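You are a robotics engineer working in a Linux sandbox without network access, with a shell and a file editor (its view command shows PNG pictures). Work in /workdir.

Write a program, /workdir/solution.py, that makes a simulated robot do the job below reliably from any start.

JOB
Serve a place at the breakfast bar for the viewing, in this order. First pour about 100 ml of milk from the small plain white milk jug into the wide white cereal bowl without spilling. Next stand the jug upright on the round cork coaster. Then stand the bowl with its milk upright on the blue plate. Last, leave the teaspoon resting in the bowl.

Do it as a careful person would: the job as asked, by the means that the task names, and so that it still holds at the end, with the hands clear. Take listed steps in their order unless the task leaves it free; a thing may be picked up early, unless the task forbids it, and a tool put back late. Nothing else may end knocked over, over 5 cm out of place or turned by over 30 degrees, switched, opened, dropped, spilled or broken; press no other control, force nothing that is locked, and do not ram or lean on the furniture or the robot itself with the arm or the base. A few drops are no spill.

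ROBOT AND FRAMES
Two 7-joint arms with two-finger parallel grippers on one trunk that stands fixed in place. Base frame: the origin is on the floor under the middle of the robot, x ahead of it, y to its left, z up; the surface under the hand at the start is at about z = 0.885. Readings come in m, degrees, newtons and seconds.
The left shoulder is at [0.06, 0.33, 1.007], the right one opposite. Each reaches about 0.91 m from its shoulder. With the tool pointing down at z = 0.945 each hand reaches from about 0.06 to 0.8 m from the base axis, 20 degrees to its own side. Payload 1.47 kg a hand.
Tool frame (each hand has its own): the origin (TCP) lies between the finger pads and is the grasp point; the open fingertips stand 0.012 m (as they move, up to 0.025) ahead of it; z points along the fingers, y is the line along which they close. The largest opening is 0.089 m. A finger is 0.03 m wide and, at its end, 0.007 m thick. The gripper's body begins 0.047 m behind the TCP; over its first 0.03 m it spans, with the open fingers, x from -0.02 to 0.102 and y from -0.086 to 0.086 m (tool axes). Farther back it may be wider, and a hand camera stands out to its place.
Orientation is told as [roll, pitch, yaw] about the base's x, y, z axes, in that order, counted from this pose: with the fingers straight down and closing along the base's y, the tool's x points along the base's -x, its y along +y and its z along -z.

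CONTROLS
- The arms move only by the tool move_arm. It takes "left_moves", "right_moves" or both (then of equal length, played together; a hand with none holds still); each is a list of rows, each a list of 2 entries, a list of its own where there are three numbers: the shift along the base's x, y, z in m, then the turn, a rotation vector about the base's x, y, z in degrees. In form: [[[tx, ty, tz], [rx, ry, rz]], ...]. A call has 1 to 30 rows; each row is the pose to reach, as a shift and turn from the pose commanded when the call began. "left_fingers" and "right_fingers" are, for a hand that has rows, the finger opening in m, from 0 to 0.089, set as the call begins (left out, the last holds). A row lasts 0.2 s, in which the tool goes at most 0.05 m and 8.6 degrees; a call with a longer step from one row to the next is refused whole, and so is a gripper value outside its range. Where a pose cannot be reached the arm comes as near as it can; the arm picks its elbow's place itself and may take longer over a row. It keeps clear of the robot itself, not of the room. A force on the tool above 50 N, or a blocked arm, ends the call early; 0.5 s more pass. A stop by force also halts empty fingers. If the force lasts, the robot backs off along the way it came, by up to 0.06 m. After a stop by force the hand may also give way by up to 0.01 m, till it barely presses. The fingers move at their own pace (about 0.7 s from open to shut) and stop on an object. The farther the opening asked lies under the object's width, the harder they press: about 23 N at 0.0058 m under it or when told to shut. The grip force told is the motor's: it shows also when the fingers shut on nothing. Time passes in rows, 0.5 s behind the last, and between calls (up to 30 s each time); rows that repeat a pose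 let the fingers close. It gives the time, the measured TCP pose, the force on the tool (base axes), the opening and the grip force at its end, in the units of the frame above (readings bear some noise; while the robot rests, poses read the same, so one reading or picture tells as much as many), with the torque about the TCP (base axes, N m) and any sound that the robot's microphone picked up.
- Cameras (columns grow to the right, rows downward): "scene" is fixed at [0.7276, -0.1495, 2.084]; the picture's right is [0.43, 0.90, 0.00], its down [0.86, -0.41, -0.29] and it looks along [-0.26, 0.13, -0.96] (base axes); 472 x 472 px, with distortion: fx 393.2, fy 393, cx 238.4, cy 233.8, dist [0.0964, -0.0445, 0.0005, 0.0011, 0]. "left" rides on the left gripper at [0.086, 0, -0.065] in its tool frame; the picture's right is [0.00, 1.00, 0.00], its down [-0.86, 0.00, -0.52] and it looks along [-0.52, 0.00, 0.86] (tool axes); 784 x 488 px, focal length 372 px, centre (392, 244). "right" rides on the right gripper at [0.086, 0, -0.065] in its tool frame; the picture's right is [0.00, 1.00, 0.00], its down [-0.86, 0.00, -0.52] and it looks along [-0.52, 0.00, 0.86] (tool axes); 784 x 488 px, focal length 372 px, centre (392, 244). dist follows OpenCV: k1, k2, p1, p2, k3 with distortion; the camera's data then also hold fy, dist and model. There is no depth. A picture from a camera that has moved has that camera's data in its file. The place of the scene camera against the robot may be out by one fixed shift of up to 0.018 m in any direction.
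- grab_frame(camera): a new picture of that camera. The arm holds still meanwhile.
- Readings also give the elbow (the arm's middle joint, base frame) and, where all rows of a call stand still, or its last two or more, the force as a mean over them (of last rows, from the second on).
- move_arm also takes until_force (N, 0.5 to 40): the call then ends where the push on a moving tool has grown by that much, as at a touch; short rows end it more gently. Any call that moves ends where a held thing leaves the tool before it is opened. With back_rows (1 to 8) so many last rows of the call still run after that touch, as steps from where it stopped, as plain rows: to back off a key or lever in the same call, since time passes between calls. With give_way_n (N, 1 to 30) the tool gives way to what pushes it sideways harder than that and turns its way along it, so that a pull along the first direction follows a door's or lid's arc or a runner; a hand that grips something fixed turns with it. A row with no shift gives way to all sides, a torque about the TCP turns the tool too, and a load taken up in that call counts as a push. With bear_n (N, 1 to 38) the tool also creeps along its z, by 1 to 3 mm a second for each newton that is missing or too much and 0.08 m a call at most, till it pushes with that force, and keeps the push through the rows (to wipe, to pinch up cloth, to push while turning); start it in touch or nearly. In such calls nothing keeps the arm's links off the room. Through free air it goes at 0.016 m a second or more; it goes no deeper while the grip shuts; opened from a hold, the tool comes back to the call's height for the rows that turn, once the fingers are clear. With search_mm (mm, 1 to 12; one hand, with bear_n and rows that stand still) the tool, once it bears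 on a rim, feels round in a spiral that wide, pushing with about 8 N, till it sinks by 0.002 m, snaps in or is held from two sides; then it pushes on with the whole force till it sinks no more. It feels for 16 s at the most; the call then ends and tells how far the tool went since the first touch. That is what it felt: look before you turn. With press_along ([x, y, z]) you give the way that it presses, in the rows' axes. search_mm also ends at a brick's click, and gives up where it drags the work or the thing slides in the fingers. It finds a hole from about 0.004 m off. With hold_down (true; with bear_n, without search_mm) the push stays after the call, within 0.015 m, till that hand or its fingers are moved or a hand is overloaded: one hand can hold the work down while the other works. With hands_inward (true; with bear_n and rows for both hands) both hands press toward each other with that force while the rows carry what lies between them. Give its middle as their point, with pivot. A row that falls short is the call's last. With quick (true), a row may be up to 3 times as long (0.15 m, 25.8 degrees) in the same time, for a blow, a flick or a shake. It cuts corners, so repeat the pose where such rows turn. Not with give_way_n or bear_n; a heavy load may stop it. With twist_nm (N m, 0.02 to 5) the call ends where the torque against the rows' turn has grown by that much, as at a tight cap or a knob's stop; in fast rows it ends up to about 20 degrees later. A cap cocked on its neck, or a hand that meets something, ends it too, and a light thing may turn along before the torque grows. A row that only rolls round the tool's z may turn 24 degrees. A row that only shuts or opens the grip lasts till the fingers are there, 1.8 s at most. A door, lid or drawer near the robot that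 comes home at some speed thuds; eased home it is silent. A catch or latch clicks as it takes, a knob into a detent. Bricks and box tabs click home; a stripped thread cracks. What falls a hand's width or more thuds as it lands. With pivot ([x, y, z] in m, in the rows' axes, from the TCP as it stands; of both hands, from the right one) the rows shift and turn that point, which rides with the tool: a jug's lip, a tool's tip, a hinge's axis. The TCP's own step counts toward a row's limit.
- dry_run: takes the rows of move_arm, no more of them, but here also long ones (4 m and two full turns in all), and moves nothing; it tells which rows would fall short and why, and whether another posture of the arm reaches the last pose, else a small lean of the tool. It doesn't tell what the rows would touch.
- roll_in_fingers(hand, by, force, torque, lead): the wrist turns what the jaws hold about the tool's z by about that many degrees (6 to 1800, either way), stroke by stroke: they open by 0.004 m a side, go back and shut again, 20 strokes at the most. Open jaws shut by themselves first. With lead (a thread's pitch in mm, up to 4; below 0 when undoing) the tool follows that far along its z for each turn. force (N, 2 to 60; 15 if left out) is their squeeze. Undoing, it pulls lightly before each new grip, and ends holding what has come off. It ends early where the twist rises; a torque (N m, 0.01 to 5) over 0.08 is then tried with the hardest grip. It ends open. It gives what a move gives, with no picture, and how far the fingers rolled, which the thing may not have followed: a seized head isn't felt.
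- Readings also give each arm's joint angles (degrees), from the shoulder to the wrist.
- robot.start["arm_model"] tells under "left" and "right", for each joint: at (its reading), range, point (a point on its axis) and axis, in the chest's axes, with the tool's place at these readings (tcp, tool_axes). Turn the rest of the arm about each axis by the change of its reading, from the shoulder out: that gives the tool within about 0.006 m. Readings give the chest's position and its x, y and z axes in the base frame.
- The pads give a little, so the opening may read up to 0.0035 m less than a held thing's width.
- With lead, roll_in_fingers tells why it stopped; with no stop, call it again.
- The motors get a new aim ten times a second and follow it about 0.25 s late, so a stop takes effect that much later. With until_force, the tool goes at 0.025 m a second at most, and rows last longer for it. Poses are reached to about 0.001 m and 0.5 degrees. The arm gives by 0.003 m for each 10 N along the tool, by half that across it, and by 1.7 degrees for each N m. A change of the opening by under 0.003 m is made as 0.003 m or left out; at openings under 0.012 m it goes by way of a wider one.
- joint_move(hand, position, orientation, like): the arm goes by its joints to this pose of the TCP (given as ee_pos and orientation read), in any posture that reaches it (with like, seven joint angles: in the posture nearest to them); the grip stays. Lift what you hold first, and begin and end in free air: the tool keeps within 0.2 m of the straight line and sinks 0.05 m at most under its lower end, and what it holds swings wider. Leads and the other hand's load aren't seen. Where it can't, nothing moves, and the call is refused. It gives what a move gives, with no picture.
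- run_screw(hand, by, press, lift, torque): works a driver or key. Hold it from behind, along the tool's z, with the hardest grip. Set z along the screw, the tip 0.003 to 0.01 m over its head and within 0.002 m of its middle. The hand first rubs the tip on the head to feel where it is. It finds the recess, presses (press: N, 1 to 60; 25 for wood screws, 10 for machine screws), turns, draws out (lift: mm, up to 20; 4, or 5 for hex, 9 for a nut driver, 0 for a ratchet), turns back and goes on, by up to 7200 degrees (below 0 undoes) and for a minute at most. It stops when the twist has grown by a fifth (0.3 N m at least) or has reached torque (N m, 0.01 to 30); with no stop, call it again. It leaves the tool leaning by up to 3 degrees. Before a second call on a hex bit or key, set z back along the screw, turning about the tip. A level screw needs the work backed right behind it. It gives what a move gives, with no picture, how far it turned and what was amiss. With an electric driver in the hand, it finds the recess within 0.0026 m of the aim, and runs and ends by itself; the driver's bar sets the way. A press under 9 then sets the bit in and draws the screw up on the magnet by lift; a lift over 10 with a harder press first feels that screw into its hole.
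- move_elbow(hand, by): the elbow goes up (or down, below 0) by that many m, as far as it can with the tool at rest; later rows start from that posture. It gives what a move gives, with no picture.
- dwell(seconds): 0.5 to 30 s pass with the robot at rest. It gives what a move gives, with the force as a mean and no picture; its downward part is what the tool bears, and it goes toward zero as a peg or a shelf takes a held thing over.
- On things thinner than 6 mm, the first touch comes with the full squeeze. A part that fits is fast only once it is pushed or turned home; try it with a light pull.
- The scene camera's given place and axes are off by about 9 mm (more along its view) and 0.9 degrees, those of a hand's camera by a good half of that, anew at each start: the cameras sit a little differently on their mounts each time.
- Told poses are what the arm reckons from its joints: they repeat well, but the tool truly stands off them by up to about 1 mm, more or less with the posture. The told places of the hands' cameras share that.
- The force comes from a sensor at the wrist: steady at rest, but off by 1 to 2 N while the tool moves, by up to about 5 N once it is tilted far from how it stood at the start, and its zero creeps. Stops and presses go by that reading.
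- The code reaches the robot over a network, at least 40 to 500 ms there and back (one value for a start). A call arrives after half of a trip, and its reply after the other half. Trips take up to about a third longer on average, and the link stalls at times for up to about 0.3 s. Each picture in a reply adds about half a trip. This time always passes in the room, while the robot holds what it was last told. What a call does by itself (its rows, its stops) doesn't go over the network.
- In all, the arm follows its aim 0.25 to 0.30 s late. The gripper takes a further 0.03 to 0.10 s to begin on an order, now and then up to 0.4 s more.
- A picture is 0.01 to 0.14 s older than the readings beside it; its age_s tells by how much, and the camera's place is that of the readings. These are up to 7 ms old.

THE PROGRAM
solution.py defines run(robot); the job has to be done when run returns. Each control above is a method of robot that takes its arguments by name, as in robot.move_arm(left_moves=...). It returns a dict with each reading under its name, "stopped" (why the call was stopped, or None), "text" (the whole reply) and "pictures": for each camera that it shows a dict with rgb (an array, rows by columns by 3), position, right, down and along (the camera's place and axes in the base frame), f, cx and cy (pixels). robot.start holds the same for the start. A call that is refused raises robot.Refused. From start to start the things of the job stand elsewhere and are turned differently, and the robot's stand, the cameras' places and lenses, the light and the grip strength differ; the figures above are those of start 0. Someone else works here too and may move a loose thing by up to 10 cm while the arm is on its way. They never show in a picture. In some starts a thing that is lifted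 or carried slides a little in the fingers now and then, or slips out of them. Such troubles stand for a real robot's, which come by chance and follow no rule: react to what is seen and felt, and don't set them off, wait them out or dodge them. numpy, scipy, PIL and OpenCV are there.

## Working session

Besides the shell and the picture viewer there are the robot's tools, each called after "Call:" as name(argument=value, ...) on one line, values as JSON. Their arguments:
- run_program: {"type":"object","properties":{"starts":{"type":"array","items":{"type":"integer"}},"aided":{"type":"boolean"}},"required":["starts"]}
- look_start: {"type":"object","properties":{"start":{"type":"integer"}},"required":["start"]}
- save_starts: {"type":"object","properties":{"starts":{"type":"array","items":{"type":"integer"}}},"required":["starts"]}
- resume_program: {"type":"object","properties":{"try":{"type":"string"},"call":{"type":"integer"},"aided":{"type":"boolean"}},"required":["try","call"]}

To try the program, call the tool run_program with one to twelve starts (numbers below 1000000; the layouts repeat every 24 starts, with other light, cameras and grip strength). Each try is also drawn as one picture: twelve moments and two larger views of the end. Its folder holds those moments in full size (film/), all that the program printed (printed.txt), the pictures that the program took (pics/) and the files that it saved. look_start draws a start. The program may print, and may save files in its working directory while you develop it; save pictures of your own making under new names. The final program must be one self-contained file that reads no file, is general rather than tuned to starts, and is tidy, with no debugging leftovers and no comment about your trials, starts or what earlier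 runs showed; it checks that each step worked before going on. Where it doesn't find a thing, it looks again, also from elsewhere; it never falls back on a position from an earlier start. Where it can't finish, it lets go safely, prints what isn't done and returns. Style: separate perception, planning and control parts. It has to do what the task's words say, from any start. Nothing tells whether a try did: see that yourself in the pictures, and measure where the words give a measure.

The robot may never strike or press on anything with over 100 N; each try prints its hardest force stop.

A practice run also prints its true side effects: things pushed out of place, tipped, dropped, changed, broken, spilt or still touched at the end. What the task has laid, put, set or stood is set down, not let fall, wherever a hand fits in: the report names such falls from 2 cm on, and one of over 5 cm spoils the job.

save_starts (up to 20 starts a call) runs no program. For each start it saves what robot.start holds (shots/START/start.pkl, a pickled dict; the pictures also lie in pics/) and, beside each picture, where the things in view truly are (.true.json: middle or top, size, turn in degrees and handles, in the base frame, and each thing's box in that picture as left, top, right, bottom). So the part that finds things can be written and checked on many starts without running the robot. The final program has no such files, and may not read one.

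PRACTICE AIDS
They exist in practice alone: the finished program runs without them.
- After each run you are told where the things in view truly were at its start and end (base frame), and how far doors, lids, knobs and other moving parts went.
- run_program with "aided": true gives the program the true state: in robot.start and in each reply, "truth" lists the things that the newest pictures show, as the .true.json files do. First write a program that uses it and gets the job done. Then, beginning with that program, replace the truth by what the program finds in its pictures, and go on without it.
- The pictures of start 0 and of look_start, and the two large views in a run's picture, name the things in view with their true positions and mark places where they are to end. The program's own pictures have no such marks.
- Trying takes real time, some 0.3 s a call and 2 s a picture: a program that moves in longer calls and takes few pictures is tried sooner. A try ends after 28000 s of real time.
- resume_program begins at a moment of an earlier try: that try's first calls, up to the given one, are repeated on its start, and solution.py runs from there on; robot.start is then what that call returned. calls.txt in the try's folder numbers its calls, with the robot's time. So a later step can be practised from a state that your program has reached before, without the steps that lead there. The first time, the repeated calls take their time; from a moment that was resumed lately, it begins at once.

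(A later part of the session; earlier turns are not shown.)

```bash
cd /workdir/dev && cat p3_plan.py && cat p4_plan.py
```

```text
# =============================================================================
# Planning
# =============================================================================

REGRASP = 3.0  # cost of setting a thing down and taking it anew
DEAD_END = 4 * REGRASP  # cost of a hold in which the next step can't be done
BARRED = 100.0  # cost of what an arm can't or mustn't do
LIFT = 0.02  # how far a load is kept above the things that it passes over
MARGIN = 0.03  # and how far to the side of what it passes by
FAR_LOOK, NEAR_LOOK = 0.13, 0.06  # distances, along the tool, of the looks before a grasp
VIEW_HEIGHT, VIEW_PITCH = BAR + 0.27, 32.0  # of the camera and of the hand, to look while it holds the jug
LOW_PITCHES = (11.0, 17.0, 24.0)  # of a hand at the jug's handle; a flatter one would touch the bar

# A manner of holding: the opening to come and go with, the least and the greatest
# gap of the fingers on the thing, and how high it is carried over the bare bar.
Style = namedtuple("Style", "opening gaps lift")
BY_HANDLE, BY_NECK = Style(0.03, (0.008, 0.022), 0.025), Style(OPEN, (0.052, 0.07), 0.008)
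BY_RIM, BY_STEM = Style(0.04, (0.003, 0.022), 0.02), Style(0.03, (0.002, 0.014), 0.015)
# A way to hold a thing: the tool's pose in the thing's frame, the joint angles at
# the first look and with the thing in the hand, and what it costs to get there.
Hold = namedtuple("Hold", "hand style grip entry joints cost")
# What a thing is taken for: series of poses to choose one from, what each costs, the styles
# that will do, a point to look at first, and an aim to go on to in the same hold.
Aim = namedtuple("Aim", "goals costs styles target afterwards", defaults=(None, None))
Handling = namedtuple("Handling", "cost hold goal stopover", defaults=(None, None, None))


def unwound(series):
    """A series of arm coordinates in which a small step of the twist stays small where it passes 180."""
    series[..., 3] = np.unwrap(series[..., 3], discont=270, axis=0, period=360)
    return series


class Chain:
    """Kinematics of one arm, for stacks of poses."""

    # Postures to start from: the tool down, so with the elbow to either side, and the wrist bent up.
    SEEDS = np.radians([[0, 0, 0, 90, 0, 90, 0], [-40, 0, 40, 90, 0, 90, 0],
                        [40, 0, -40, 90, 0, 90, 0], [0, 30, 0, 115, 0, -37, 0]])
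    SCALE = np.array([1, 0.008, 1, 0.004, 0.004, 0.004])  # makes lengths of the coordinates

    def __init__(self, start, hand):
        model = start["arm_model"][hand]
        chest = pose_of(start["chest position"], np.transpose(start["chest axes"]))
        axes = np.array(model["axis"]) @ chest[:3, :3].T
        self.axes = axes / np.linalg.norm(axes, axis=1, keepdims=True)
        self.points = moved(chest, np.array(model["point"]))
        self.shoulder = self.points[0]
        self.zero, self.limits = np.radians(model["at"]), np.radians(model["range"]).T
        self.tool = chest @ pose_of(
            model["tcp"], Rotation.from_matrix(np.transpose(model["tool_axes"])).as_matrix())
        self.twists = np.zeros((7, 4, 4))
        self.twists[:, :3, :3] = np.cross(np.eye(3), self.axes[:, None])
        self.twists[:, :3, 3] = np.cross(self.points, self.axes)

    def forward(self, joints):
        """Tool poses, and a point on each joint's axis and that axis."""
        frame = np.tile(np.eye(4), (len(joints), 1, 1))
        points, axes = [], []
        for angle, twist, point, axis in zip((joints - self.zero).T[..., None, None],
                                             self.twists, self.points, self.axes):
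            points.append(frame[:, :3, :3] @ point + frame[:, :3, 3])
            axes.append(frame[:, :3, :3] @ axis)
            frame = frame @ (np.eye(4) + np.sin(angle) * twist + (1 - np.cos(angle)) * (twist @ twist))
        return frame @ self.tool, np.stack(points, 1), np.stack(axes, 1)

    def solve(self, poses, joints, rounds):
        """Joint angles brought nearer to the poses by the least turns, as the arm itself does it."""
        for _ in range(rounds):
            tool, points, axes = self.forward(joints)
            spin = np.cross(tool[:, :3, :3], poses[:, :3, :3], axis=1).sum(axis=2) / 2
            error = np.c_[poses[:, :3, 3] - tool[:, :3, 3], 0.3 * spin]
            rates = np.concatenate([np.cross(axes, tool[:, None, :3, 3] - points), 0.3 * axes], 2)
            damped = np.swapaxes(rates, 1, 2) @ rates + 2e-4 * np.eye(6)
            step = (rates @ np.linalg.solve(damped, error[..., None]))[..., 0]
            step *= 0.4 / np.maximum(np.abs(step).max(axis=1, keepdims=True), 0.4)
            joints = np.clip(joints + step, *self.limits)
        return joints

    def coordinates(self, poses):
        """Poses as radius, bearing and height about the shoulder, then twist and lean.

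        Along a straight line in these the arm swings round its shoulder, and a
        thing that is held upright at both ends stays upright.
        """
        offset = poses[:, :3, 3] - self.shoulder
        rotation = Rotation.from_matrix(poses[:, :3, :3] @ aimed(0, 90)[:3, :3].T)
        quaternion = rotation.as_quat()
        heading = 2 * bearing(quaternion[:, [3, 2]])
        lean = (about_z(-heading) * rotation).as_rotvec(degrees=True)
        return np.c_[np.hypot(*offset[:, :2].T), bearing(offset), offset[:, 2],
                     wrapped(heading - bearing(offset)), lean[:, :2]]

    def poses_at(self, coordinates):
        radius, around, height, twist = coordinates[:, :4].T
        lean = Rotation.from_rotvec(np.c_[coordinates[:, 4:], 0 * radius], degrees=True)
        poses = np.tile(np.eye(4), (len(radius), 1, 1))
        poses[:, :3, :3] = (about_z(around + twist) * lean).as_matrix() @ aimed(0, 90)[:3, :3]
        poses[:, :3, 3] = self.shoulder + about_z(around).apply(np.c_[radius, 0 * radius, height])
        return poses

    def arc(self, *poses):
        """The way through some poses, as a function of shares from 0 to 1."""
        marks = unwound(self.coordinates(np.array(poses)))
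        at = np.r_[0, np.cumsum(np.linalg.norm(np.diff(marks, axis=0) * self.SCALE, axis=1) + 1e-9)]
        return lambda shares: self.poses_at(
            np.transpose([np.interp(shares * at[-1], at, column) for column in marks.T]))

    def steps(self, joints, poses):
        """Move each posture to each pose; step by step, gives those that are still going and their poses."""
        first, last = unwound(np.array([self.coordinates(self.forward(joints)[0]), self.coordinates(poses)]))
        counts = np.linalg.norm((last - first) * self.SCALE, axis=1) // 0.06 + 1
        for step in range(1, int(counts.max()) + 1):
            going = np.flatnonzero(counts >= step)
            poses = self.poses_at(first[going] + step / counts[going, None] * (last - first)[going])
            joints[going] = self.solve(poses, joints[going], 3)
            yield going, poses

    def reached(self, joints, poses):
        """Joint angles in which the arm comes to each pose from each posture."""
        joints = np.array(np.broadcast_to(joints, (len(poses), 7)))
        list(self.steps(joints, poses))
        return joints

    def postures(self, poses, seed=SEEDS[0]):
        """Joint angles in which the arm comes to each pose from a posture that faces it."""
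        joints = np.tile(seed, (len(poses), 1))
        joints[:, 0] += np.radians(self.coordinates(poses)[:, 1]) * self.axes[0, 2]
        return self.reached(joints, poses)

    def entries(self, poses):
        """Postures for all the poses, from one seed after the other."""
        return np.concatenate([self.postures(poses, seed) for seed in self.SEEDS])


def ramp(value, easy, hard):
    """0 where a value is easy, rising to 1 where it is hard, and on beyond that."""
    return np.maximum((value - easy) / (hard - easy), 0)


def clearance(balls, radii, posts):
    """Least distance of balls (n, k, 3) from upright posts, given as x, y, radius, top."""
    least = np.full(len(balls), np.inf)
    for x, y, radius, top in posts:
        level = np.maximum(np.hypot(balls[..., 0] - x, balls[..., 1] - y) - radius, 0)
        least = np.minimum(least, (np.hypot(level, np.maximum(balls[..., 2] - top, 0)) - radii).min(axis=1))
    return least


def roof(places, radius, posts):
    """Height of the highest post within a radius of each place; 0 where there is none."""
    near = np.linalg.norm(places[..., None, :2] - posts[:, :2], axis=-1) < posts[:, 2] + radius
    return (near * posts[:, 3]).max(axis=-1, initial=0)


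def floor_under(name, poses, posts, margin):
    """Height of the highest post under or beside a thing at each of some poses."""
    return np.max([roof((poses @ shift(x))[:, :3, 3], radius + margin, posts)
                   for x, radius, _ in POSTS[name]], axis=0)


def least_heights(name, hold, tools, posts, margin):
    """How high each tool pose has to be for the hand and its load to pass over the posts."""
    loads, balls = tools @ inv(hold.grip), moved(tools, HAND_BALLS[:, :3])
    floor = np.maximum(floor_under(name, loads, posts, margin) + LIFT, BAR + hold.style.lift)
    for_hand = roof(balls, 0.03 + margin, posts) + HAND_BALLS[:, 3] + 0.01 - balls[..., 2]
    return tools[:, 2, 3] + np.maximum(floor - loads[:, 2, 3], for_hand.max(axis=1))


def cheapest(costs, count):
    """The indices of the lowest few costs that aren't barred."""
    order = np.argsort(costs, axis=None)[:count]
    return list(zip(*np.unravel_index(order[costs.flat[order] < BARRED], costs.shape)))


def spread(places, count):
    """A few of the places, far from each other."""
    if len(places) <= count:
        return places
    chosen = [places[np.linalg.norm(places - places.mean(axis=0), axis=1).argmin()]]
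    while len(chosen) < count:
        chosen.append(places[np.linalg.norm(places[:, None] - chosen, axis=2).min(axis=1).argmax()])
    return np.array(chosen)


class Layout:
    """What is known of the bar: the job's things, other things, and where it is bare."""

    def __init__(self, poses, clutter, bare):
        self.poses, self.clutter, self.bare = poses, clutter, bare
        self.among = cv2.convexHull(np.array([pose[:2, 3] for pose in poses.values()], np.float32))

    def posts(self, without):
        return np.array([(*moved(pose, np.array([[x, 0, 0]]))[0, :2], radius, pose[2, 3] + top)
                         for name, pose in self.poses.items() if name != without
                         for x, radius, top in POSTS[name]])

    def all_posts(self, without):
        return np.r_[self.posts(without), self.clutter]

    def beyond(self, places):
        """How far places lie outside the part that is surely on the bar: that among the job's things."""
        return np.array([max(-cv2.pointPolygonTest(self.among, tuple(place), True), 0) for place in places])

    def free_places(self, name):
        """Bare places for a thing."""
        free = roof(self.bare, LOAD_RADIUS + 0.01, self.all_posts(name)) == 0
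        return self.bare[free & (self.beyond(self.bare) == 0)]

    def stopovers(self, name, here):
        """The aim to stand a thing on the bare bar: where it stood, near where it is, or farther off."""
        places, last = self.free_places(name), self.poses[name]
        distances = np.linalg.norm(places - here[:2, 3], axis=1)
        places = [*places[np.argsort(distances)[:1]], *spread(places[distances < 0.2], 5), *spread(places, 6)]
        places = np.unique(places + [last[:2, 3]] * int(last[2, 3] < BAR + 0.003), axis=0)
        stops = np.array([standing(place, BAR, heading) for place in places for heading in range(0, 360, 15)])
        efforts = np.array([6 * apart(stop, here) + turned_by(stop, here) / 120 for stop in stops])
        efforts += REGRASP * (floor_under(name, stops, self.all_posts(name), 0.0) > BAR + 0.005)
        return Aim(stops.reshape(-1, 1, 4, 4), efforts, (BY_HANDLE, BY_NECK, BY_RIM, BY_STEM))

    def ways(self, name, hold, direct):
        """Ways for the tool that take a load round or just over the things in a direct way, with their costs.

        The map makes other things larger than they are, so in need a way may cut through their outskirts.
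        """
        bulge = np.sin(np.linspace(0, np.pi, len(direct))).clip(0) ** 0.8
        bows = [(0, 0, height) for height in (0, 0.06, 0.12)]
        bows += [bow for size in (0.05, 0.1, 0.16, 0.23) for bow in ring(size, 0, 8)]
        for bow in bows:
            way = direct.copy()
            way[:, :2, 3] += np.outer(bulge, bow[:2])
            steps = np.linalg.norm(np.diff(way[:, :2, 3], axis=0, prepend=way[:1, :2, 3]), axis=1)
            along, outside = np.cumsum(steps), self.beyond((way @ inv(hold.grip))[:, :2, 3])
            wide, close, bold = (least_heights(name, hold, way, posts, margin) for posts, margin in (
                (self.all_posts(name), MARGIN), (self.all_posts(name), 0.004), (self.posts(name), MARGIN)))
            for least, risk in ((wide, 0), (close, 6), (bold, 12)):
                heights = np.maximum(least, direct[:, 2, 3].min() + bulge * bow[2])
                heights[[0, -1]] = np.maximum(heights, direct[:, 2, 3])[[0, -1]]
                way[:, 2, 3] = (heights - np.abs(along[:, None] - along)).max(axis=1)
                drop, cutting = (way @ inv(hold.grip))[:, 2, 3] - BAR, way[:, 2, 3] < close - 0.001
                yield way.copy(), risk + steps @ (1 + (drop / LIFT) ** 2 + 10 * outside + 200 * cutting)


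class Reach:
    """Judges the postures and the ways of one arm."""

    def __init__(self, chain, other_shoulder):
        self.chain = chain
        self.robot = [MAST, (*chain.shoulder[:2], *OWN_COLUMN), (*other_shoulder[:2], *PARKED_ARM)]
        self.shunned = []

    def shun(self, pose, cost):
        """Make a tool pose dearer that the arm has failed to get to."""
        self.shunned.append((pose, cost))

    def strain(self, poses, joints, posts=(), clutter=()):
        """How awkward it is to take each tool pose with each posture."""
        tools, points, axes = self.chain.forward(joints)
        wrist, (low, high) = points[:, 4], self.chain.limits
        balls = np.concatenate([moved(poses, HAND_BALLS[:, :3]),
                                points[:, 4:5] + FOREARM_BALLS[:, :2] @ axes[:, 4:6],
                                points[:, 3:4] + ELBOW_BALLS[:, :1] @ axes[:, 3:4]], 1)
        radii = np.r_[HAND_BALLS[:, -1], FOREARM_BALLS[:, -1], ELBOW_BALLS[:, -1]]
        needs = np.array([ramp(np.linalg.norm((tools - poses) * (0.2, 0.2, 0.2, 1), axis=(1, 2)), 0.002, 0.004),
                          ramp(np.degrees(np.minimum(joints - low, high - joints)).min(axis=1), 30, 4),
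                          ramp(np.linalg.norm(wrist - self.chain.shoulder, axis=1), 0.58, 0.647),
                          ramp(clearance(balls, radii, self.robot), 0.06, 0.005),
                          ramp(clearance(balls, radii, [(0, 0, 2, BAR), *posts]), 0.03, 0.003)])
        cost = 2.5 * (np.minimum(needs, 2) ** 3).sum(axis=0) + BARRED * (needs.max(axis=0) >= 1)
        cost += ramp(clearance(balls, radii, clutter), 0.02, -0.01) ** 2 + (joints[:, 2::2] ** 2).sum(axis=1) / 12
        for pose, extra in self.shunned:
            cost += extra * (np.linalg.norm((poses - pose) * (1, 1, 1, 12), axis=(1, 2)) < 0.5)
        return cost

    def course(self, joints, series, posts=(), clutter=()):
        """The cost of going from each posture through each series of tool poses, and the
        postures at these poses.  Things count at the poses, not on the way between them."""
        joints = np.array(np.broadcast_to(joints, (len(series), 7)))
        worst, travel, postures = np.zeros(len(series)), np.zeros(len(series)), []
        for poses in np.swapaxes(series, 0, 1):
            live = np.flatnonzero(worst < BARRED)
            if len(live):
                moving = joints[live]
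                for going, between in self.chain.steps(moving, poses[live]):
                    rows = live[going]
                    travel[rows] += np.linalg.norm(moving[going] - joints[rows], axis=1)
                    joints[rows] = moving[going]
                    worst[rows] = np.maximum(worst[rows], self.strain(between, joints[rows]))
                worst[live] = np.maximum(worst[live], self.strain(poses[live], joints[live], posts, clutter))
            postures.append(joints.copy())
        return worst + 0.15 * travel, np.stack(postures, 1)

    def raised(self, pose, joints, height):
        """A tool pose lifted to a height and drawn toward the shoulder as far as that needs; and its posture."""
        pulls = np.array([0, 0.015, 0.03, 0.06, 0.1, 0.15, 0.2, -0.05, -0.1])
        coordinates = np.repeat(self.chain.coordinates(pose[None]), len(pulls), 0)
        coordinates[:, 0] -= pulls
        coordinates[:, 2] += max(height - pose[2, 3], 0)
        poses = self.chain.poses_at(coordinates)
        ends = self.chain.reached(joints, poses)
        best = (self.strain(poses, ends) + 20 * np.abs(pulls)).argmin()
        return poses[best], ends[best]

    def overlook(self, pose, height):
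        """A tool pose at a height from which the hand's camera looks down on a thing; and its posture."""
        heading = bearing(pose[:3, 3] - self.chain.shoulder)
        tool = standing(pose[:2, 3], height, heading) @ shift(-0.05) @ aimed(0, 54)
        return self.raised(tool, self.chain.postures(tool[None])[0], height)

    def low_way(self, name, layout, hold, start, series):
        """Tool poses that take a load to the first of a series and leave the arm in a
        posture to go on through the others; and the strain of all that."""
        ways, costs = zip(*layout.ways(name, hold, self.chain.arc(start, series[0])(np.linspace(0, 1, 33))))
        obstacles, marks = (layout.posts(name), layout.clutter), np.array(ways)[:, ::2]
        level = marks[:, 0, 2, 3] < start[2, 3] + 0.005
        marks[level, 0] = marks[level, 1]  # where the arm already is doesn't count
        strains, postures = self.course(hold.joints, marks, *obstacles)
        strains += self.course(postures[:, -1], np.array([series] * len(ways)), *obstacles)[0]
        best = (strains + costs).argmin()
        return [*ways[best], series[0]], strains[best]


class Planner:
    """Chooses the arm, the grip and the goal for a thing, by running through what the arm would do."""

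    def __init__(self, reaches, layout, kind):
        self.reaches, self.layout, self.kind = reaches, layout, kind
        self.obstacles = layout.posts(kind.name), layout.clutter

    def holds(self, poses, styles, count):
        """For each of some poses of the thing, the easiest few holds in which each arm takes it there."""
        styles, grips, dislikes = zip(*(grip for grip in self.kind.grips if grip[0] in styles))
        grasps = (poses[:, None] @ np.array(grips)).reshape(-1, 4, 4)
        series = np.concatenate([np.stack([grasps @ shift(z=-FAR_LOOK), grasps], 1)] * len(Chain.SEEDS))
        found = [[] for _ in poses]
        for hand, reach in self.reaches.items():
            costs, postures = reach.course(reach.chain.entries(series[:len(grasps), 0]), series, *self.obstacles)
            costs = costs.reshape(-1, len(poses), len(grips)) + dislikes
            postures = postures.reshape(*costs.shape, 2, 7)
            for index, holds in enumerate(found):
                holds += [Hold(hand, styles[k], grips[k], *postures[seed, index, k], costs[seed, index, k])
                          for seed, k in cheapest(costs[:, index], count)]
        return found

    def costs(self, holds, aim):
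        """The whole cost of each hold (rows) with each goal of an aim (columns)."""
        costs = np.full((len(holds), len(aim.goals)), BARRED)
        arrivals = np.zeros((*costs.shape, 7))
        for hand, reach in self.reaches.items():
            rows = [row for row, hold in enumerate(holds) if hold.hand == hand and hold.style in aim.styles]
            if rows:
                series = np.concatenate([tool_series(aim.goals, holds[row].grip, aim.target) for row in rows])
                if not aim.afterwards:  # the hand has to draw back
                    series = np.concatenate([series, series[:, -1:] @ shift(z=-NEAR_LOOK - 0.02)], 1)
                joints = np.repeat([holds[row].joints for row in rows], len(aim.goals), 0)
                course, postures = reach.course(joints, series, *self.obstacles)
                costs[rows] = course.reshape(len(rows), -1) + aim.costs + [[holds[row].cost] for row in rows]
                arrivals[rows] = postures[:, 0].reshape(len(rows), -1, 7)
        if aim.afterwards:
            chosen = cheapest(costs, 16)
            onward = [holds[row]._replace(joints=arrivals[row, column], cost=0.0) for row, column in chosen]
            costs += DEAD_END
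            for index, later in zip(chosen, self.costs(onward, aim.afterwards).min(axis=1)):
                costs[index] += min(later - DEAD_END, 0)
        return costs

    def direct(self, aim, here, held=None):
        """The cheapest way to bring the thing straight to a goal."""
        holds = held or self.holds(here[None], aim.styles, 16)[0]
        costs = self.costs(holds, aim)
        return next((Handling(costs[row, column], holds[row], goal=aim.goals[column])
                     for row, column in cheapest(costs, 1)), Handling(BARRED))

    def indirect(self, aim, here, held=None):
        """The cheapest way to bring the thing to a goal by setting it down once for a new hold."""
        stopovers = self.layout.stopovers(self.kind.name, here)
        holds = held or self.holds(here[None], stopovers.styles, 12)[0]
        costs = self.costs(holds, stopovers)
        firsts = [Handling(costs[:, stop].min() + REGRASP, holds[costs[:, stop].argmin()],
                           stopover=stopovers.goals[stop, 0]) for stop, in cheapest(costs.min(axis=0, initial=BARRED), 100)]
        if not firsts:
            return Handling(BARRED)
        seconds = self.holds(np.array([first.stopover for first in firsts]), aim.styles, 3)
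        pairs = [(first, hold._replace(cost=hold.cost + first.cost))
                 for first, holds in zip(firsts, seconds) for hold in holds]
        costs = self.costs([hold for _, hold in pairs], aim)
        return next((pairs[row][0]._replace(cost=costs[row, column]) for row, column in cheapest(costs, 1)),
                    Handling(BARRED))

    def resting_place(self, here, held):
        """The easiest way to put the thing down on the bare bar, be it ever so hard."""
        stopovers = self.layout.stopovers(self.kind.name, here)
        costs = self.costs(held, stopovers)
        row, column = np.unravel_index(costs.argmin(), costs.shape)
        return Handling(costs.min(), held[row], stopover=stopovers.goals[column, 0])

    def handling(self, aim, here, held=None):
        """The hold to take the thing with, and either its goal or where to set it down for a new hold."""
        direct = self.direct(aim, here, held)
        if direct.cost < (3.5 if aim.afterwards else 2.5) * REGRASP:
            return direct
        return min(direct, self.indirect(aim, here, held), key=lambda handling: handling.cost)


def place_for_bowl(reaches, layout, jug):
    """Where to bring the empty bowl, if the jug can hardly be poured where it stands; else None."""
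    here = layout.poses["bowl"]
    places = [standing(place, BAR) for place in spread(layout.free_places("bowl"), 6)]
    least, best = BARRED, None
    for plan, choice, enough in ((Planner.direct, [None], 3.5), (Planner.direct, places, 3.5),
                                 (Planner.indirect, [None], 4.5), (Planner.indirect, places[:4], 0)):
        for place in choice:
            other = layout if place is None else Layout({**layout.poses, "bowl": place}, layout.clutter, layout.bare)
            cost = plan(Planner(reaches, other, jug), aim_to_pour(other), layout.poses["jug"]).cost
            cost += 0 if place is None else REGRASP + 3 * apart(place, here)
            if cost < least:
                least, best = cost, place
        if least < enough * REGRASP:
            break
    return best


def tool_series(goals, grip, target=None):
    """The tool's poses for one or many series of a thing's poses, led by one to look at a target from."""
    series = goals @ grip
    return series if target is None else np.concatenate([viewing(series[..., :1, :, :], target), series], -3)


def is_near(pose, other):
    return apart(pose, other) < 0.015 and abs(wrapped(heading_of(pose) - heading_of(other))) < 12


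def parking_pose(chain):
    side = np.sign(chain.shoulder[1])
    return shift(*chain.shoulder + (0.02, 0.35 * side, 0.24)) @ aimed(90 * side, 80)


def survey_poses(chain, side_step):
    """Poses from which a hand looks down on the far and on the near part of its half of the bar."""
    side = np.sign(chain.shoulder[1])
    return [shift(0.6, 0.18 * side + side_step / 2, BAR + 0.43) @ aimed(0, 54),
            shift(0.32, 0.3 * side + side_step, BAR + 0.44) @ aimed(0, 69)]


def pitched(tools, least):
    """Tool poses that point down by some least angle; turned for that about a level axis
    through the origin."""
    stack = tools.reshape(-1, 4, 4).copy()
    level = about_z(bearing(stack[:, :3, 2])).apply((0, 1, 0))
    more = np.maximum(least - dip_of(stack), 0)
    stack[:, :3] = Rotation.from_rotvec(level * more[:, None], degrees=True).as_matrix() @ stack[:, :3]
    return stack.reshape(tools.shape)


def viewing(tools, point):
    """Tool poses, pitched and shifted so that the hand's camera sees a point past the fingers and the jug."""
    tools = pitched(tools, VIEW_PITCH)
    sight = tools[..., :3, :3] @ SIGHT
    camera = point + sight * (VIEW_HEIGHT - point[2]) / sight[..., 2:]
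    tools[..., :3, 3] = camera - tools[..., :3, :3] @ CAMERA
    return tools


def handle_grip(heading, pitch):
    return shift(-0.0665, 0, 0.062) @ aimed(heading, pitch) @ shift(z=-0.004)


def jug_grips():
    """From the side, one finger through the handle, on which the jug stays if the grip gives.

    Where no arm reaches that, the jug is first turned or fetched by its neck.
    """
    grips = [(BY_HANDLE, handle_grip(side, pitch), cost)
             for side in (90, -90) for pitch, cost in ((18, 0.0), (24, 0.6), (12, 0.3))]
    for side, skew in box((0, 180), (0, 20, -20, 40, -40), [0])[:, :2]:
        for pitch, cost in ((43, 0.5), (33, 1.0), (20, 2.0)):
            grip = turn("z", side + skew) @ shift(-0.009, 0, 0.099) @ aimed(0, pitch)
            grips.append((BY_NECK, grip, cost + (skew / 30) ** 2))
    return grips


def bowl_grips():
    """A pinch on the rim, along the wall."""
    return [(BY_RIM, turn("z", side) @ shift(0.0735, 0, 0.0615) @ turn("y", 20) @ aimed(facing, 90), 0.0)
            for side in range(0, 360, 20) for facing in (-90, 90)]


def spoon_grips():
    """Across the handle from above, leaning where the reach needs it."""
    grips = []
    for facing, along, across in box((180, 0), (0, -15, 15, -30, 30), (0, -14, 14, -26, 26)):
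        tool = turn("y", along) @ turn("x", across) @ aimed(facing, 90)
        lowest = np.abs(tool[2, :2]) @ (0.015, 0.022)  # from the fingertips' middle to their corner
        cost = (along / 25) ** 2 + (across / 14) ** 2 + 0.5 * (facing == 0)
        grips.append((BY_STEM, shift(-0.02, 0, lowest) @ tool @ shift(z=-0.0245), cost))
    return grips


def pouring(bowl, heading, tilt):
    """Pose of the jug at a tilt, its lip as low over the bowl as its belly lets it be."""
    behind, height = (np.interp(tilt, (0, 30, 55, 90), values)
                      for values in ((0.05, 0.035, 0.022, 0.02), (0.125, 0.1, 0.058, 0.04)))
    return (standing(bowl[:2, 3], bowl[2, 3] + BOWL_HEIGHT + height, heading) @ shift(-behind)
            @ turn("y", tilt) @ shift(-0.036, 0, -JUG_HEIGHT))


def tilt_for(rest):
    """The tilt at which so many ml stay in the jug."""
    return np.interp(-rest, np.negative(JUG_HOLDS), JUG_TILTS)


def aim_at(base, height, style, slack=0.0):
    """Poses just over and on the middle of a base and, at a cost, a little off it."""
    offsets = np.r_[[[0, 0, 0]], ring(slack, 0, 4 if slack else 0)]
    goals = np.array([standing(base[:2, 3] + offset[:2], base[2, 3] + height, heading)
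                      for offset in offsets for heading in range(0, 360, 15)])
    return Aim(np.stack([shift(z=LIFT) @ goals, goals], 1), np.repeat(2.0 * offsets.any(axis=1), 24), [style])


def aim_to_pour(layout):
    bowl = layout.poses["bowl"]
    goals = np.array([[pouring(bowl, heading, tilt) for tilt in (0, 30, 60, 90)] for heading in range(0, 360, 15)])
    return Aim(goals, np.zeros(len(goals)), [BY_HANDLE], bowl[:3, 3] + (0, 0, 0.03), aim_at_coaster(layout))


def aim_at_coaster(layout):
    coaster = layout.poses["coaster"]
    return aim_at(coaster, COASTER_HEIGHT, BY_HANDLE, 0.012)._replace(target=coaster[:3, 3])


def aim_at_plate(layout):
    return aim_at(layout.poses["plate"], PLATE_WELL, BY_RIM)


def aim_into_bowl(layout):
    """The spoon level over the bowl, then with its head on the bowl's floor and its handle just over the rim."""
    bowl = layout.poses["bowl"]
    heads = np.array([standing(bowl[:2, 3], bowl[2, 3], heading) for heading in range(0, 360, 15)])
    resting = heads @ shift(0, 0, 0.016) @ turn("y", 38) @ shift(-0.046)
    above = heads @ shift(-0.03, 0, BOWL_HEIGHT + 0.05)
    return Aim(np.stack([above, resting], 1), np.zeros(len(heads)), [BY_STEM])
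```

```bash
cd /workdir/dev && cat p5_control.py && cat p6_job.py
```

```text
# =============================================================================
# Control
# =============================================================================

LOFT = 1.14  # height from which an empty hand swings freely
ROW_TIME, MOST_ROWS = 0.2, 30
LIFTING_SPEED, CARRYING_SPEED = 0.04, 0.12


class Setback(Exception):
    """Something went wrong that another attempt may mend."""


class OutOfSight(Setback):
    """A thing isn't near where it was last seen."""

    def __init__(self, name):
        super().__init__(f"the {name} isn't where it should be")
        self.name = name


def eased(count):
    """Shares of a way, row by row, that start and end gently."""
    return (1 - np.cos(np.linspace(0, np.pi, count + 1)[1:])) / 2


class Arm:
    """One arm with its gripper and its camera."""

    def __init__(self, robot, hand, reach):
        self.robot, self.hand, self.reach, self.chain = robot, hand, reach, reach.chain
        self.reading = robot.start
        self.mount = Sighting(np.eye(4), 0.0)  # how the camera sits, and how surely that is known

    def read(self, name):
        return self.reading[f"{self.hand}_{name}"]

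    @property
    def pose(self):
        rotation = Rotation.from_euler("xyz", self.read("orientation"), degrees=True)
        return pose_of(self.read("ee_pos"), rotation.as_matrix() @ TOOL_DOWN)

    @property
    def joints(self):
        return np.radians(self.read("joint angles"))

    @property
    def gap(self):
        return self.read("finger_gap")

    def rows(self, poses):
        now = self.pose
        turns = Rotation.from_matrix(poses[:, :3, :3] @ now[:3, :3].T).as_rotvec(degrees=True)
        return {f"{self.hand}_moves": np.stack([poses[:, :3, 3] - now[:3, 3], turns], 1).tolist()}

    def fail_at(self, pose, reason):
        """Give up a move, and have later plans keep off its pose."""
        self.reach.shun(pose, 10)
        raise Setback(f"{self.hand} hand to {np.round(pose[:3, 3], 2)}: {reason}")

    def check_reach(self, poses):
        if "fall short" in self.robot.dry_run(**self.rows(poses))["text"]:
            self.fail_at(poses[-1], "out of reach")

    def follow(self, poses, until_force=None):
        """Run through poses, one a row; tells whether the force asked for ended that early."""
        options = {"until_force": until_force} if until_force else {}
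        self.reading = self.robot.move_arm(**self.rows(poses), **options)
        stopped = self.reading["stopped"]
        if stopped and "as much as was asked" in stopped:
            return True
        if stopped and "left the tool" in stopped:
            raise Setback(stopped)
        if stopped:
            self.fail_at(self.pose, stopped)
        if distance(self.pose, poses[-1]) > 0.008 or turned_by(self.pose, poses[-1]) > 4:
            self.fail_at(poses[-1], "fell short")
        return False

    def glide(self, *poses, speed=0.18, spin=35.0, until_force=None):
        """Go smoothly through poses; speed and spin are the peak rates a second."""
        way = self.chain.arc(self.pose, *poses)
        marks = way(np.linspace(0, 1, 17))
        length = np.linalg.norm(np.diff(marks[:, :3, 3], axis=0), axis=1).max() * 16
        angle = max(turned_by(a, b) for a, b in zip(marks, marks[1:])) * 16
        rows = max(3, np.pi / 2 * max(length / speed, angle / spin) / ROW_TIME)
        legs = int(np.ceil(rows / MOST_ROWS))
        if length > 0.1 or angle > 15:
            self.check_reach(marks[1:])
        shares = eased(int(np.ceil(rows / legs)))
        return any(self.follow(way((leg + shares) / legs), until_force) for leg in range(legs))

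    def ease_to(self, pose, speed=LIFTING_SPEED):
        """Go to a pose close by, or as near to it as the arm can."""
        with contextlib.suppress(Setback):
            self.glide(pose, speed=speed)

    def swing(self, goal, posture):
        """Go by the joints to a pose in free air, and there take a posture."""
        angles = Rotation.from_matrix(goal[:3, :3] @ TOOL_DOWN).as_euler("xyz", degrees=True)
        try:
            self.reading = self.robot.joint_move(hand=self.hand, position=goal[:3, 3].tolist(),
                                                 orientation=angles.tolist(), like=np.degrees(posture).tolist())
        except self.robot.Refused:
            self.glide(goal)
        else:
            if self.reading["stopped"]:
                self.fail_at(goal, self.reading["stopped"])

    def rise(self, height=LOFT):
        if self.pose[2, 3] < height - 0.01:
            self.glide(self.reach.raised(self.pose, self.joints, height)[0], speed=0.22)

    def go_to(self, goal, posture=None):
        """Bring the empty hand to a pose from above, with the arm in its natural or in a given posture."""
        posture = self.chain.postures(goal[None])[0] if posture is None else posture
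        self.rise()
        if goal[2, 3] < LOFT - 0.01:
            self.swing(*self.reach.raised(goal, posture, LOFT))
            self.glide(goal, speed=0.22)
        else:
            self.swing(goal, posture)

    def fingers(self, opening):
        if abs(opening - self.gap) > 0.002:
            self.reading = self.robot.move_arm(**{f"{self.hand}_moves": [[[0, 0, 0], [0, 0, 0]]] * 5,
                                                  f"{self.hand}_fingers": opening})

    def weight(self):
        """What the tool bears now, against a zero that creeps."""
        self.reading = self.robot.dwell(seconds=0.6)
        return -self.read("mean force")[2]

    def view(self):
        """A new view from the hand, the fingers left out of it."""
        picture = self.robot.grab_frame(camera=self.hand)["pictures"][self.hand]
        if self.gap > OPEN - 0.001:
            self.mount = max(self.mount, calibrate_camera(View(picture), self.pose), key=lambda s: s.score)
        view = View(picture, self.mount.pose)
        for finger in finger_hulls(self.gap):
            view.hide(moved(self.pose, finger))
        return view


# =============================================================================
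# The job
# =============================================================================

MILK = 100.0  # ml to pour
MILK_WEIGHT = 0.0101  # N a ml
LARGEST_TIP = 90.0  # ml to pour between two looks
LOOSE_HANDLE = 0.0125  # gap of the fingers at which the jug has sagged too far to pour
CENTRED = 0.024  # how far from the middle of its base a thing may stand
MOST_ROUNDS, MOST_SETBACKS = 24, 8  # for each step

Kind = namedtuple("Kind", "name outline grips")
JUG = Kind("jug", JUG_OUTLINE, jug_grips())
BOWL = Kind("bowl", BOWL_OUTLINE, bowl_grips())
SPOON = Kind("spoon", SPOON_OUTLINE, spoon_grips())


class Load:
    """A thing in a hand."""

    def __init__(self, kind, arm, hold, seat):
        self.kind, self.arm, self.hold = kind, arm, hold
        self.seat = seat  # the tool's pose in the thing's frame, as last seen
        self.planned, self.pitch = seat, dip_of(seat)  # the seat and the hand's pitch in the last plan

    @property
    def pose(self):
        return self.arm.pose @ inv(self.seat)

    def grip(self, pivot=0.0):
        """The seat to move by.  Where the thing has swung so that the hand would lie flatter
        than planned, it is let lean instead, about a point at some height over its foot."""
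        return shift(z=pivot) @ pitched(shift(z=-pivot) @ self.seat, self.pitch)

    def holds(self):
        """The holds to plan with: the thing as nearly upright as can be or, at a cost, leaning."""
        grips = [pitched(self.seat, pitch) for pitch in LOW_PITCHES]
        return [self.hold._replace(grip=grip, joints=self.arm.joints, cost=(turned_by(grip, grips[0]) / 6) ** 2)
                for grip in grips]

    def adopt(self, hold):
        self.planned, self.pitch = self.seat, dip_of(hold.grip)

    def has_slid(self):
        return turned_by(self.seat, self.planned) > 5

    def is_there(self):
        return self.hold.style.gaps[0] < self.arm.gap < self.hold.style.gaps[1]

    def feel(self):
        if not self.is_there():
            raise Setback(f"the {self.kind.name} isn't in the fingers")


class Server:
    """Does the job in rounds.  A round of a step looks, plans and acts, and tells whether the
    step is done; it ends early where things turn out otherwise than it was planned for."""

    def __init__(self, robot):
        self.robot = robot
        left, right = Chain(robot.start, "left"), Chain(robot.start, "right")
        self.reaches = {"left": Reach(left, right.shoulder), "right": Reach(right, left.shoulder)}
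        self.arms = {hand: Arm(robot, hand, reach) for hand, reach in self.reaches.items()}
        self.layout = self.load = None
        self.side_steps = itertools.cycle((0.0, 0.15, -0.15))  # each survey looks from other places
        self.parked = set()
        self.rest = JUG_HOLDS[0]  # the most milk that can still be in the jug
        self.poured = 0.0

    # --- Moving an empty hand ---

    def park(self, arm):
        if arm not in self.parked:
            arm.go_to(parking_pose(arm.chain))
            self.parked.add(arm)

    def travel(self, arm, goal, posture=None):
        """Bring an empty, open hand to a pose, the other arm out of its way."""
        for other in self.arms.values():
            if other is not arm:
                self.park(other)
        self.parked.discard(arm)
        arm.rise()
        arm.fingers(OPEN)
        arm.go_to(goal, posture)

    # --- Looking ---

    def survey(self, names=tuple(FINDERS)):
        """Find things, and whatever else is on the bar; from more places while one is missing."""
        views = []
        for side_step in itertools.islice(self.side_steps, 3):
            for arm in self.arms.values():
                for pose in survey_poses(arm.chain, side_step):
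                    self.travel(arm, pose)
                    views.append(arm.view())
            found = find_all(views, names)
            if len(found) < len(names):
                self.park(self.arms["right"])
                scene = View(self.robot.grab_frame(camera="scene")["pictures"]["scene"])
                found.update(find_all([scene], [name for name in names if name not in found]))
            if len(found) == len(names):
                poses = {**(self.layout.poses if self.layout else {}), **found}
                self.layout = Layout(poses, *map_bar(views, poses))
                return True
        raise Setback("can't find the " + " and the ".join(name for name in names if name not in found))

    def look(self, arm):
        """A view from a hand, with what it holds left out; notes how the jug sits in the fingers."""
        view, load = arm.view(), self.load
        if load and load.kind is JUG:
            pose = find_held_jug(view, load.pose, arm.pose)
            if pose is not None and (turned_by(pose, load.pose) > 2.5 or distance(pose, load.pose) > 0.003):
                load.seat = inv(pose) @ arm.pose
        if load:
            view.hide(moved(load.pose, HULLS[load.kind.name]))
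        return view

    def look_from_above(self, arm, name):
        """A view of a thing's last place from high over it."""
        if self.load:
            arm.glide(arm.reach.raised(arm.pose, arm.joints, arm.pose[2, 3] + 0.08)[0], speed=LIFTING_SPEED)
        else:
            self.travel(arm, *arm.reach.overlook(self.layout.poses[name], LOFT))
        return self.look(arm)

    def spot(self, view, name):
        """Note where a view shows a thing near its last place; tells whether it does."""
        pose = find_near(view, name, self.layout.poses[name])
        if pose is not None:
            self.layout.poses[name] = pose
        return pose is not None

    def locate(self, arm, name):
        """Find a thing from where the hand is, or else from higher up.

        Gives the view if the thing, and what the hand holds, are as they were planned for; else None.
        """
        last, view = self.layout.poses[name], self.look(arm)
        if self.spot(view, name):
            stayed = is_near(self.layout.poses[name], last) and not (self.load and self.load.has_slid())
            return view if stayed else None
        if not self.spot(self.look_from_above(arm, name), name):
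            raise OutOfSight(name)
        return None

    def rests_on(self, arm, name, base):
        """Whether a thing that the hand has let go of stands on the middle of its base."""
        poses, view = self.layout.poses, self.look(arm)
        if not self.spot(view, name):
            view = self.look_from_above(arm, name)
            if not self.spot(view, name):
                raise OutOfSight(name)
        view.hide(moved(poses[name], HULLS[name]), margin=2)
        self.spot(view, base)
        return apart(poses[name], poses[base]) < CENTRED

    # --- Taking, carrying and setting down ---

    def close_in(self, arm, kind, hold):
        """Feel the last of the way to a grasp; draws back and gives False if the thing has shifted."""
        pose = self.layout.poses[kind.name]
        grasp = pose @ hold.grip
        arm.fingers(hold.style.opening)
        arm.glide(grasp @ shift(z=0.005 - NEAR_LOOK))
        for back in (NEAR_LOOK / 2, -0.006 if kind is SPOON else 0.0):  # beside the spoon, feel for the bar
            touched = arm.glide(grasp @ shift(z=-back), until_force=3.0)
            blocked = touched and distance(arm.pose, grasp) > 0.008
            if blocked or find_close_up(arm.view(), kind.outline, pose) is None:
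                arm.reach.shun(grasp, 2)
                arm.glide(shift(z=-0.004) @ grasp @ shift(z=-NEAR_LOOK), speed=LIFTING_SPEED)
                return False
        if touched:
            arm.glide(shift(z=0.0025) @ arm.pose)
        return True

    def pick(self, kind, hold):
        """Take a thing up; False if it stands otherwise than the hold was chosen for."""
        arm, poses = self.arms[hold.hand], self.layout.poses
        self.travel(arm, poses[kind.name] @ hold.grip @ shift(z=-FAR_LOOK), hold.entry)
        if not self.locate(arm, kind.name):
            return False
        arm.glide(poses[kind.name] @ hold.grip @ shift(z=-NEAR_LOOK))
        if not (self.locate(arm, kind.name) and self.close_in(arm, kind, hold)):
            return False
        arm.fingers(0.0)
        self.load = Load(kind, arm, hold, inv(poses[kind.name]) @ arm.pose)
        if not self.load.is_there():
            self.let_go(poses[kind.name])
            return False
        arm.glide(shift(z=hold.style.lift) @ arm.pose, speed=LIFTING_SPEED)
        self.load.feel()
        return True

    def take(self, kind, aim):
        """Work toward having a thing in a hold that serves an aim; gives the goal once that is so."""
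        if self.load and self.load.kind is not kind:
            self.put_aside()
        planner = Planner(self.reaches, self.layout, kind)
        if self.load:
            handling = planner.handling(aim, self.load.pose, self.load.holds())
        else:
            handling = planner.handling(aim, self.layout.poses[kind.name])
        if handling.hold is None:
            self.put_aside()
            raise Setback(f"no way to handle the {kind.name}")
        if self.load:
            self.load.adopt(handling.hold)
        elif not self.pick(kind, handling.hold):
            return None
        if handling.stopover is not None:
            self.stand_at(handling.stopover)
        return handling.goal

    def carry(self, goal, target=None, insist=False):
        """Bring the load to the first pose of a goal, or to where a target shows on the way there:
        level, gently, and nowhere higher than it has to be."""
        load, arm = self.load, self.load.arm
        hold = load.hold._replace(grip=load.grip(), joints=arm.joints)
        series = tool_series(np.array(goal), hold.grip, target)
        if apart(arm.pose, series[0]) > 0.02 or turned_by(arm.pose, series[0]) > 15:
            way, strain = arm.reach.low_way(load.kind.name, self.layout, hold, arm.pose, series)
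            if strain >= BARRED and not insist:
                arm.fail_at(series[0], "no way there")
            arm.glide(*way, speed=CARRYING_SPEED)
        elif not np.allclose(series[0], arm.pose, atol=0.001):
            arm.glide(series[0], speed=LIFTING_SPEED)
        load.feel()

    def set_down(self, pose, force=3.0):
        """Lower the load from just over a pose until it stands, then let go and draw back."""
        load, arm = self.load, self.load.arm
        end = pose @ load.grip()
        for _ in range(4):  # a touch that comes early has to be felt twice
            before = arm.pose
            if not arm.glide(shift(z=-0.015) @ end, until_force=force):
                arm.glide(shift(z=LIFT) @ end)
                raise Setback(f"nothing bears the {load.kind.name}")
            if min(arm.pose[2, 3] - end[2, 3], before[2, 3] - arm.pose[2, 3]) < 0.004:
                break
        self.let_go(pose)

    def stand_at(self, pose, insist=False):
        """Stand the load at a pose; False, and still held, if it has slid on the way."""
        goal = [shift(z=self.load.hold.style.lift) @ pose, pose]
        self.carry(goal, insist=insist)
        if self.load.kind is JUG:
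            self.look(self.load.arm)
            if self.load.has_slid():
                return False
            self.carry(goal)
        self.set_down(pose)
        return True

    def unhook(self, arm):
        """Draw the finger out of the standing jug's handle, and again if the jug comes along."""
        poses = self.layout.poses
        tool = inv(poses["jug"]) @ arm.pose
        grip = handle_grip(bearing(tool[:3, 2]), dip_of(tool))
        for lower in (0.003, 0.005, 0.001):
            arm.ease_to(poses["jug"] @ grip)
            seen = find_close_up(arm.view(), JUG_OUTLINE, poses["jug"])
            if seen is not None:
                poses["jug"] = seen
                arm.ease_to(seen @ grip)
            arm.ease_to(shift(z=-lower) @ poses["jug"] @ grip @ shift(z=-0.03))
            if find_close_up(arm.view(), JUG_OUTLINE, poses["jug"]) is not None:
                return

    def let_go(self, pose):
        """Open the fingers and draw back from the load, which is taken to lie at a pose."""
        load, arm = self.load, self.load.arm
        hooked = load.hold.style is BY_HANDLE and load.is_there()
        arm.fingers(load.hold.style.opening)
        self.layout.poses[load.kind.name], self.load = pose, None
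        if hooked:
            self.unhook(arm)
        arm.ease_to(arm.pose @ shift(z=-NEAR_LOOK), speed=0.1)
        arm.fingers(OPEN)
        arm.glide(arm.reach.raised(arm.pose @ shift(z=-0.03), arm.joints, arm.pose[2, 3] + 0.06)[0])

    def put_aside(self):
        """Stand what is held, if anything, on the bare place that is easiest for its arm."""
        for _ in range(MOST_SETBACKS):
            if self.load is None:
                return
            planner = Planner(self.reaches, self.layout, self.load.kind)
            handling = planner.resting_place(self.load.pose, self.load.holds())
            self.load.adopt(handling.hold)
            self.stand_at(handling.stopover, insist=True)
        raise Setback(f"the {self.load.kind.name} keeps sliding")

    # --- The steps ---

    def tip(self, heading, end, rate):
        """Tilt the jug about its lip, over the bowl, at a mean rate a second."""
        load = self.load
        start = pitch_of(load.pose)
        count = int(np.clip(abs(end - start) / rate / ROW_TIME, 6, MOST_ROWS))
        poses = np.array([pouring(self.layout.poses["bowl"], heading, start + (end - start) * share)
                          for share in eased(count)]) @ load.grip(JUG_HEIGHT)
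        gap = load.arm.gap
        if end > start:
            load.arm.check_reach(poses)
        load.arm.follow(poses)
        load.feel()
        if abs(load.arm.gap - gap) > 0.0002:  # the jug has sagged in the fingers
            self.look(load.arm)
        self.rest = min(self.rest, np.interp(pitch_of(load.pose), JUG_TILTS, JUG_HOLDS))

    def pour_out(self, goal, amount):
        """Tip the jug so far that no more than some ml can run out, and back; False if it has slid before."""
        arm, heading = self.load.arm, heading_of(goal[0])
        brim, tilt = tilt_for(self.rest), tilt_for(self.rest - amount)
        self.carry(goal)
        before = arm.weight()
        self.look(arm)
        if self.load.has_slid():
            return False
        self.tip(heading, min(brim, tilt - 6), 18)
        for stage in (tilt - 5, tilt):
            self.tip(heading, stage, 6)
        self.robot.dwell(seconds=2.0)
        self.tip(heading, 0, 18)
        self.poured += max(before - arm.weight(), 0) / MILK_WEIGHT
        return True

    def fill_bowl(self, goal, target):
        """Tip the jug further each time and measure in between; False where a new plan is needed."""
        while True:
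            self.carry(goal, target)
            view = self.locate(self.load.arm, "bowl")
            if view is None:
                return False
            self.poured = milk_in(view, self.layout.poses["bowl"]) or self.poured
            empty = self.rest < JUG_HOLDS[-1] + 5
            if self.poured > MILK - (15 if empty else 8):
                return True
            if empty:
                raise Setback(f"the jug gives no more than {self.poured:.0f} ml")
            if self.load.arm.gap < LOOSE_HANDLE:
                self.put_aside()
                return False
            if not self.pour_out(goal, min(MILK - self.poured, LARGEST_TIP)):
                return False

    def pour(self):
        place = None if self.load else place_for_bowl(self.reaches, self.layout, JUG)
        if place is not None:
            goal = self.take(BOWL, aim_at(place, 0.0, BY_RIM))
            if goal is not None:
                self.stand_at(goal[-1])
            return False
        aim = aim_to_pour(self.layout)
        goal = self.take(JUG, aim)
        return goal is not None and self.fill_bowl(goal, aim.target)

    def stand_on(self, kind, base, aim):
        """Stand a thing on the middle of a base."""
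        goal, planned = self.take(kind, aim), self.layout.poses[base]
        if goal is None:
            return False
        arm = self.load.arm
        self.carry(goal, aim.target)
        return bool(self.locate(arm, base)
                    and self.stand_at(shift(*(self.layout.poses[base] - planned)[:2, 3]) @ goal[-1])
                    and self.rests_on(arm, kind.name, base))

    def stand_jug(self):
        return self.stand_on(JUG, "coaster", aim_at_coaster(self.layout))

    def stand_bowl(self):
        return self.stand_on(BOWL, "plate", aim_at_plate(self.layout))

    def leave_spoon(self):
        goal, planned = self.take(SPOON, aim_into_bowl(self.layout)), self.layout.poses["bowl"]
        if goal is None:
            return False
        arm = self.load.arm
        self.carry(goal)
        if not self.locate(arm, "bowl"):
            return False
        resting = shift(*(self.layout.poses["bowl"] - planned)[:2, 3]) @ goal[-1]
        arm.glide(shift(z=0.04) @ resting @ self.load.grip())
        self.load.feel()
        self.set_down(resting, force=1.5)
        view = self.look_from_above(arm, "bowl")
        if self.spot(view, "bowl") and streak_in(view, self.layout.poses["bowl"]) > 0.06:
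            return True
        raise OutOfSight("spoon")

    def withdraw(self):
        """Put down what is still held, and take both hands clear."""
        self.put_aside()
        for arm in self.arms.values():
            self.park(arm)
        return True

    # --- Setbacks ---

    def recover(self, setback):
        """Come to a state from which a round can begin."""
        load = self.load
        if load:
            load.arm.weight()
            if not load.is_there():
                self.let_go(upright(load.pose, BAR))
            elif tilt_of(load.pose) > VIEW_PITCH + 3:
                load.arm.glide(upright(load.pose, load.pose[2, 3] + 0.03) @ load.grip())
        if isinstance(setback, OutOfSight):
            self.put_aside()
            self.survey([setback.name])

    def attempt(self, step):
        """Go through rounds of a step until it is done; tells whether it is."""
        setback, count = None, 0
        for _ in range(MOST_ROUNDS):
            try:
                if setback:
                    self.recover(setback)
                    setback = None
                if step():
                    return True
            except (Setback, self.robot.Refused) as error:
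                setback, count = error, count + 1
                print(f"Setback: {error}")
                if count == MOST_SETBACKS:
                    break
        return False


def run(robot):
    server = Server(robot)
    steps = [("find the things on the bar", server.survey),
             ("pour the milk into the bowl", server.pour),
             ("stand the jug on the coaster", server.stand_jug),
             ("stand the bowl on the plate", server.stand_bowl),
             ("leave the spoon in the bowl", server.leave_spoon)]
    while steps and server.attempt(steps[0][1]):
        steps.pop(0)
    if not server.attempt(server.withdraw):
        print("Not done: take the hands clear")
    for text, _ in steps:
        print(f"Not done: {text}")
    if not steps:
        print(f"Done, with about {server.poured:.0f} ml of milk in the bowl")
```

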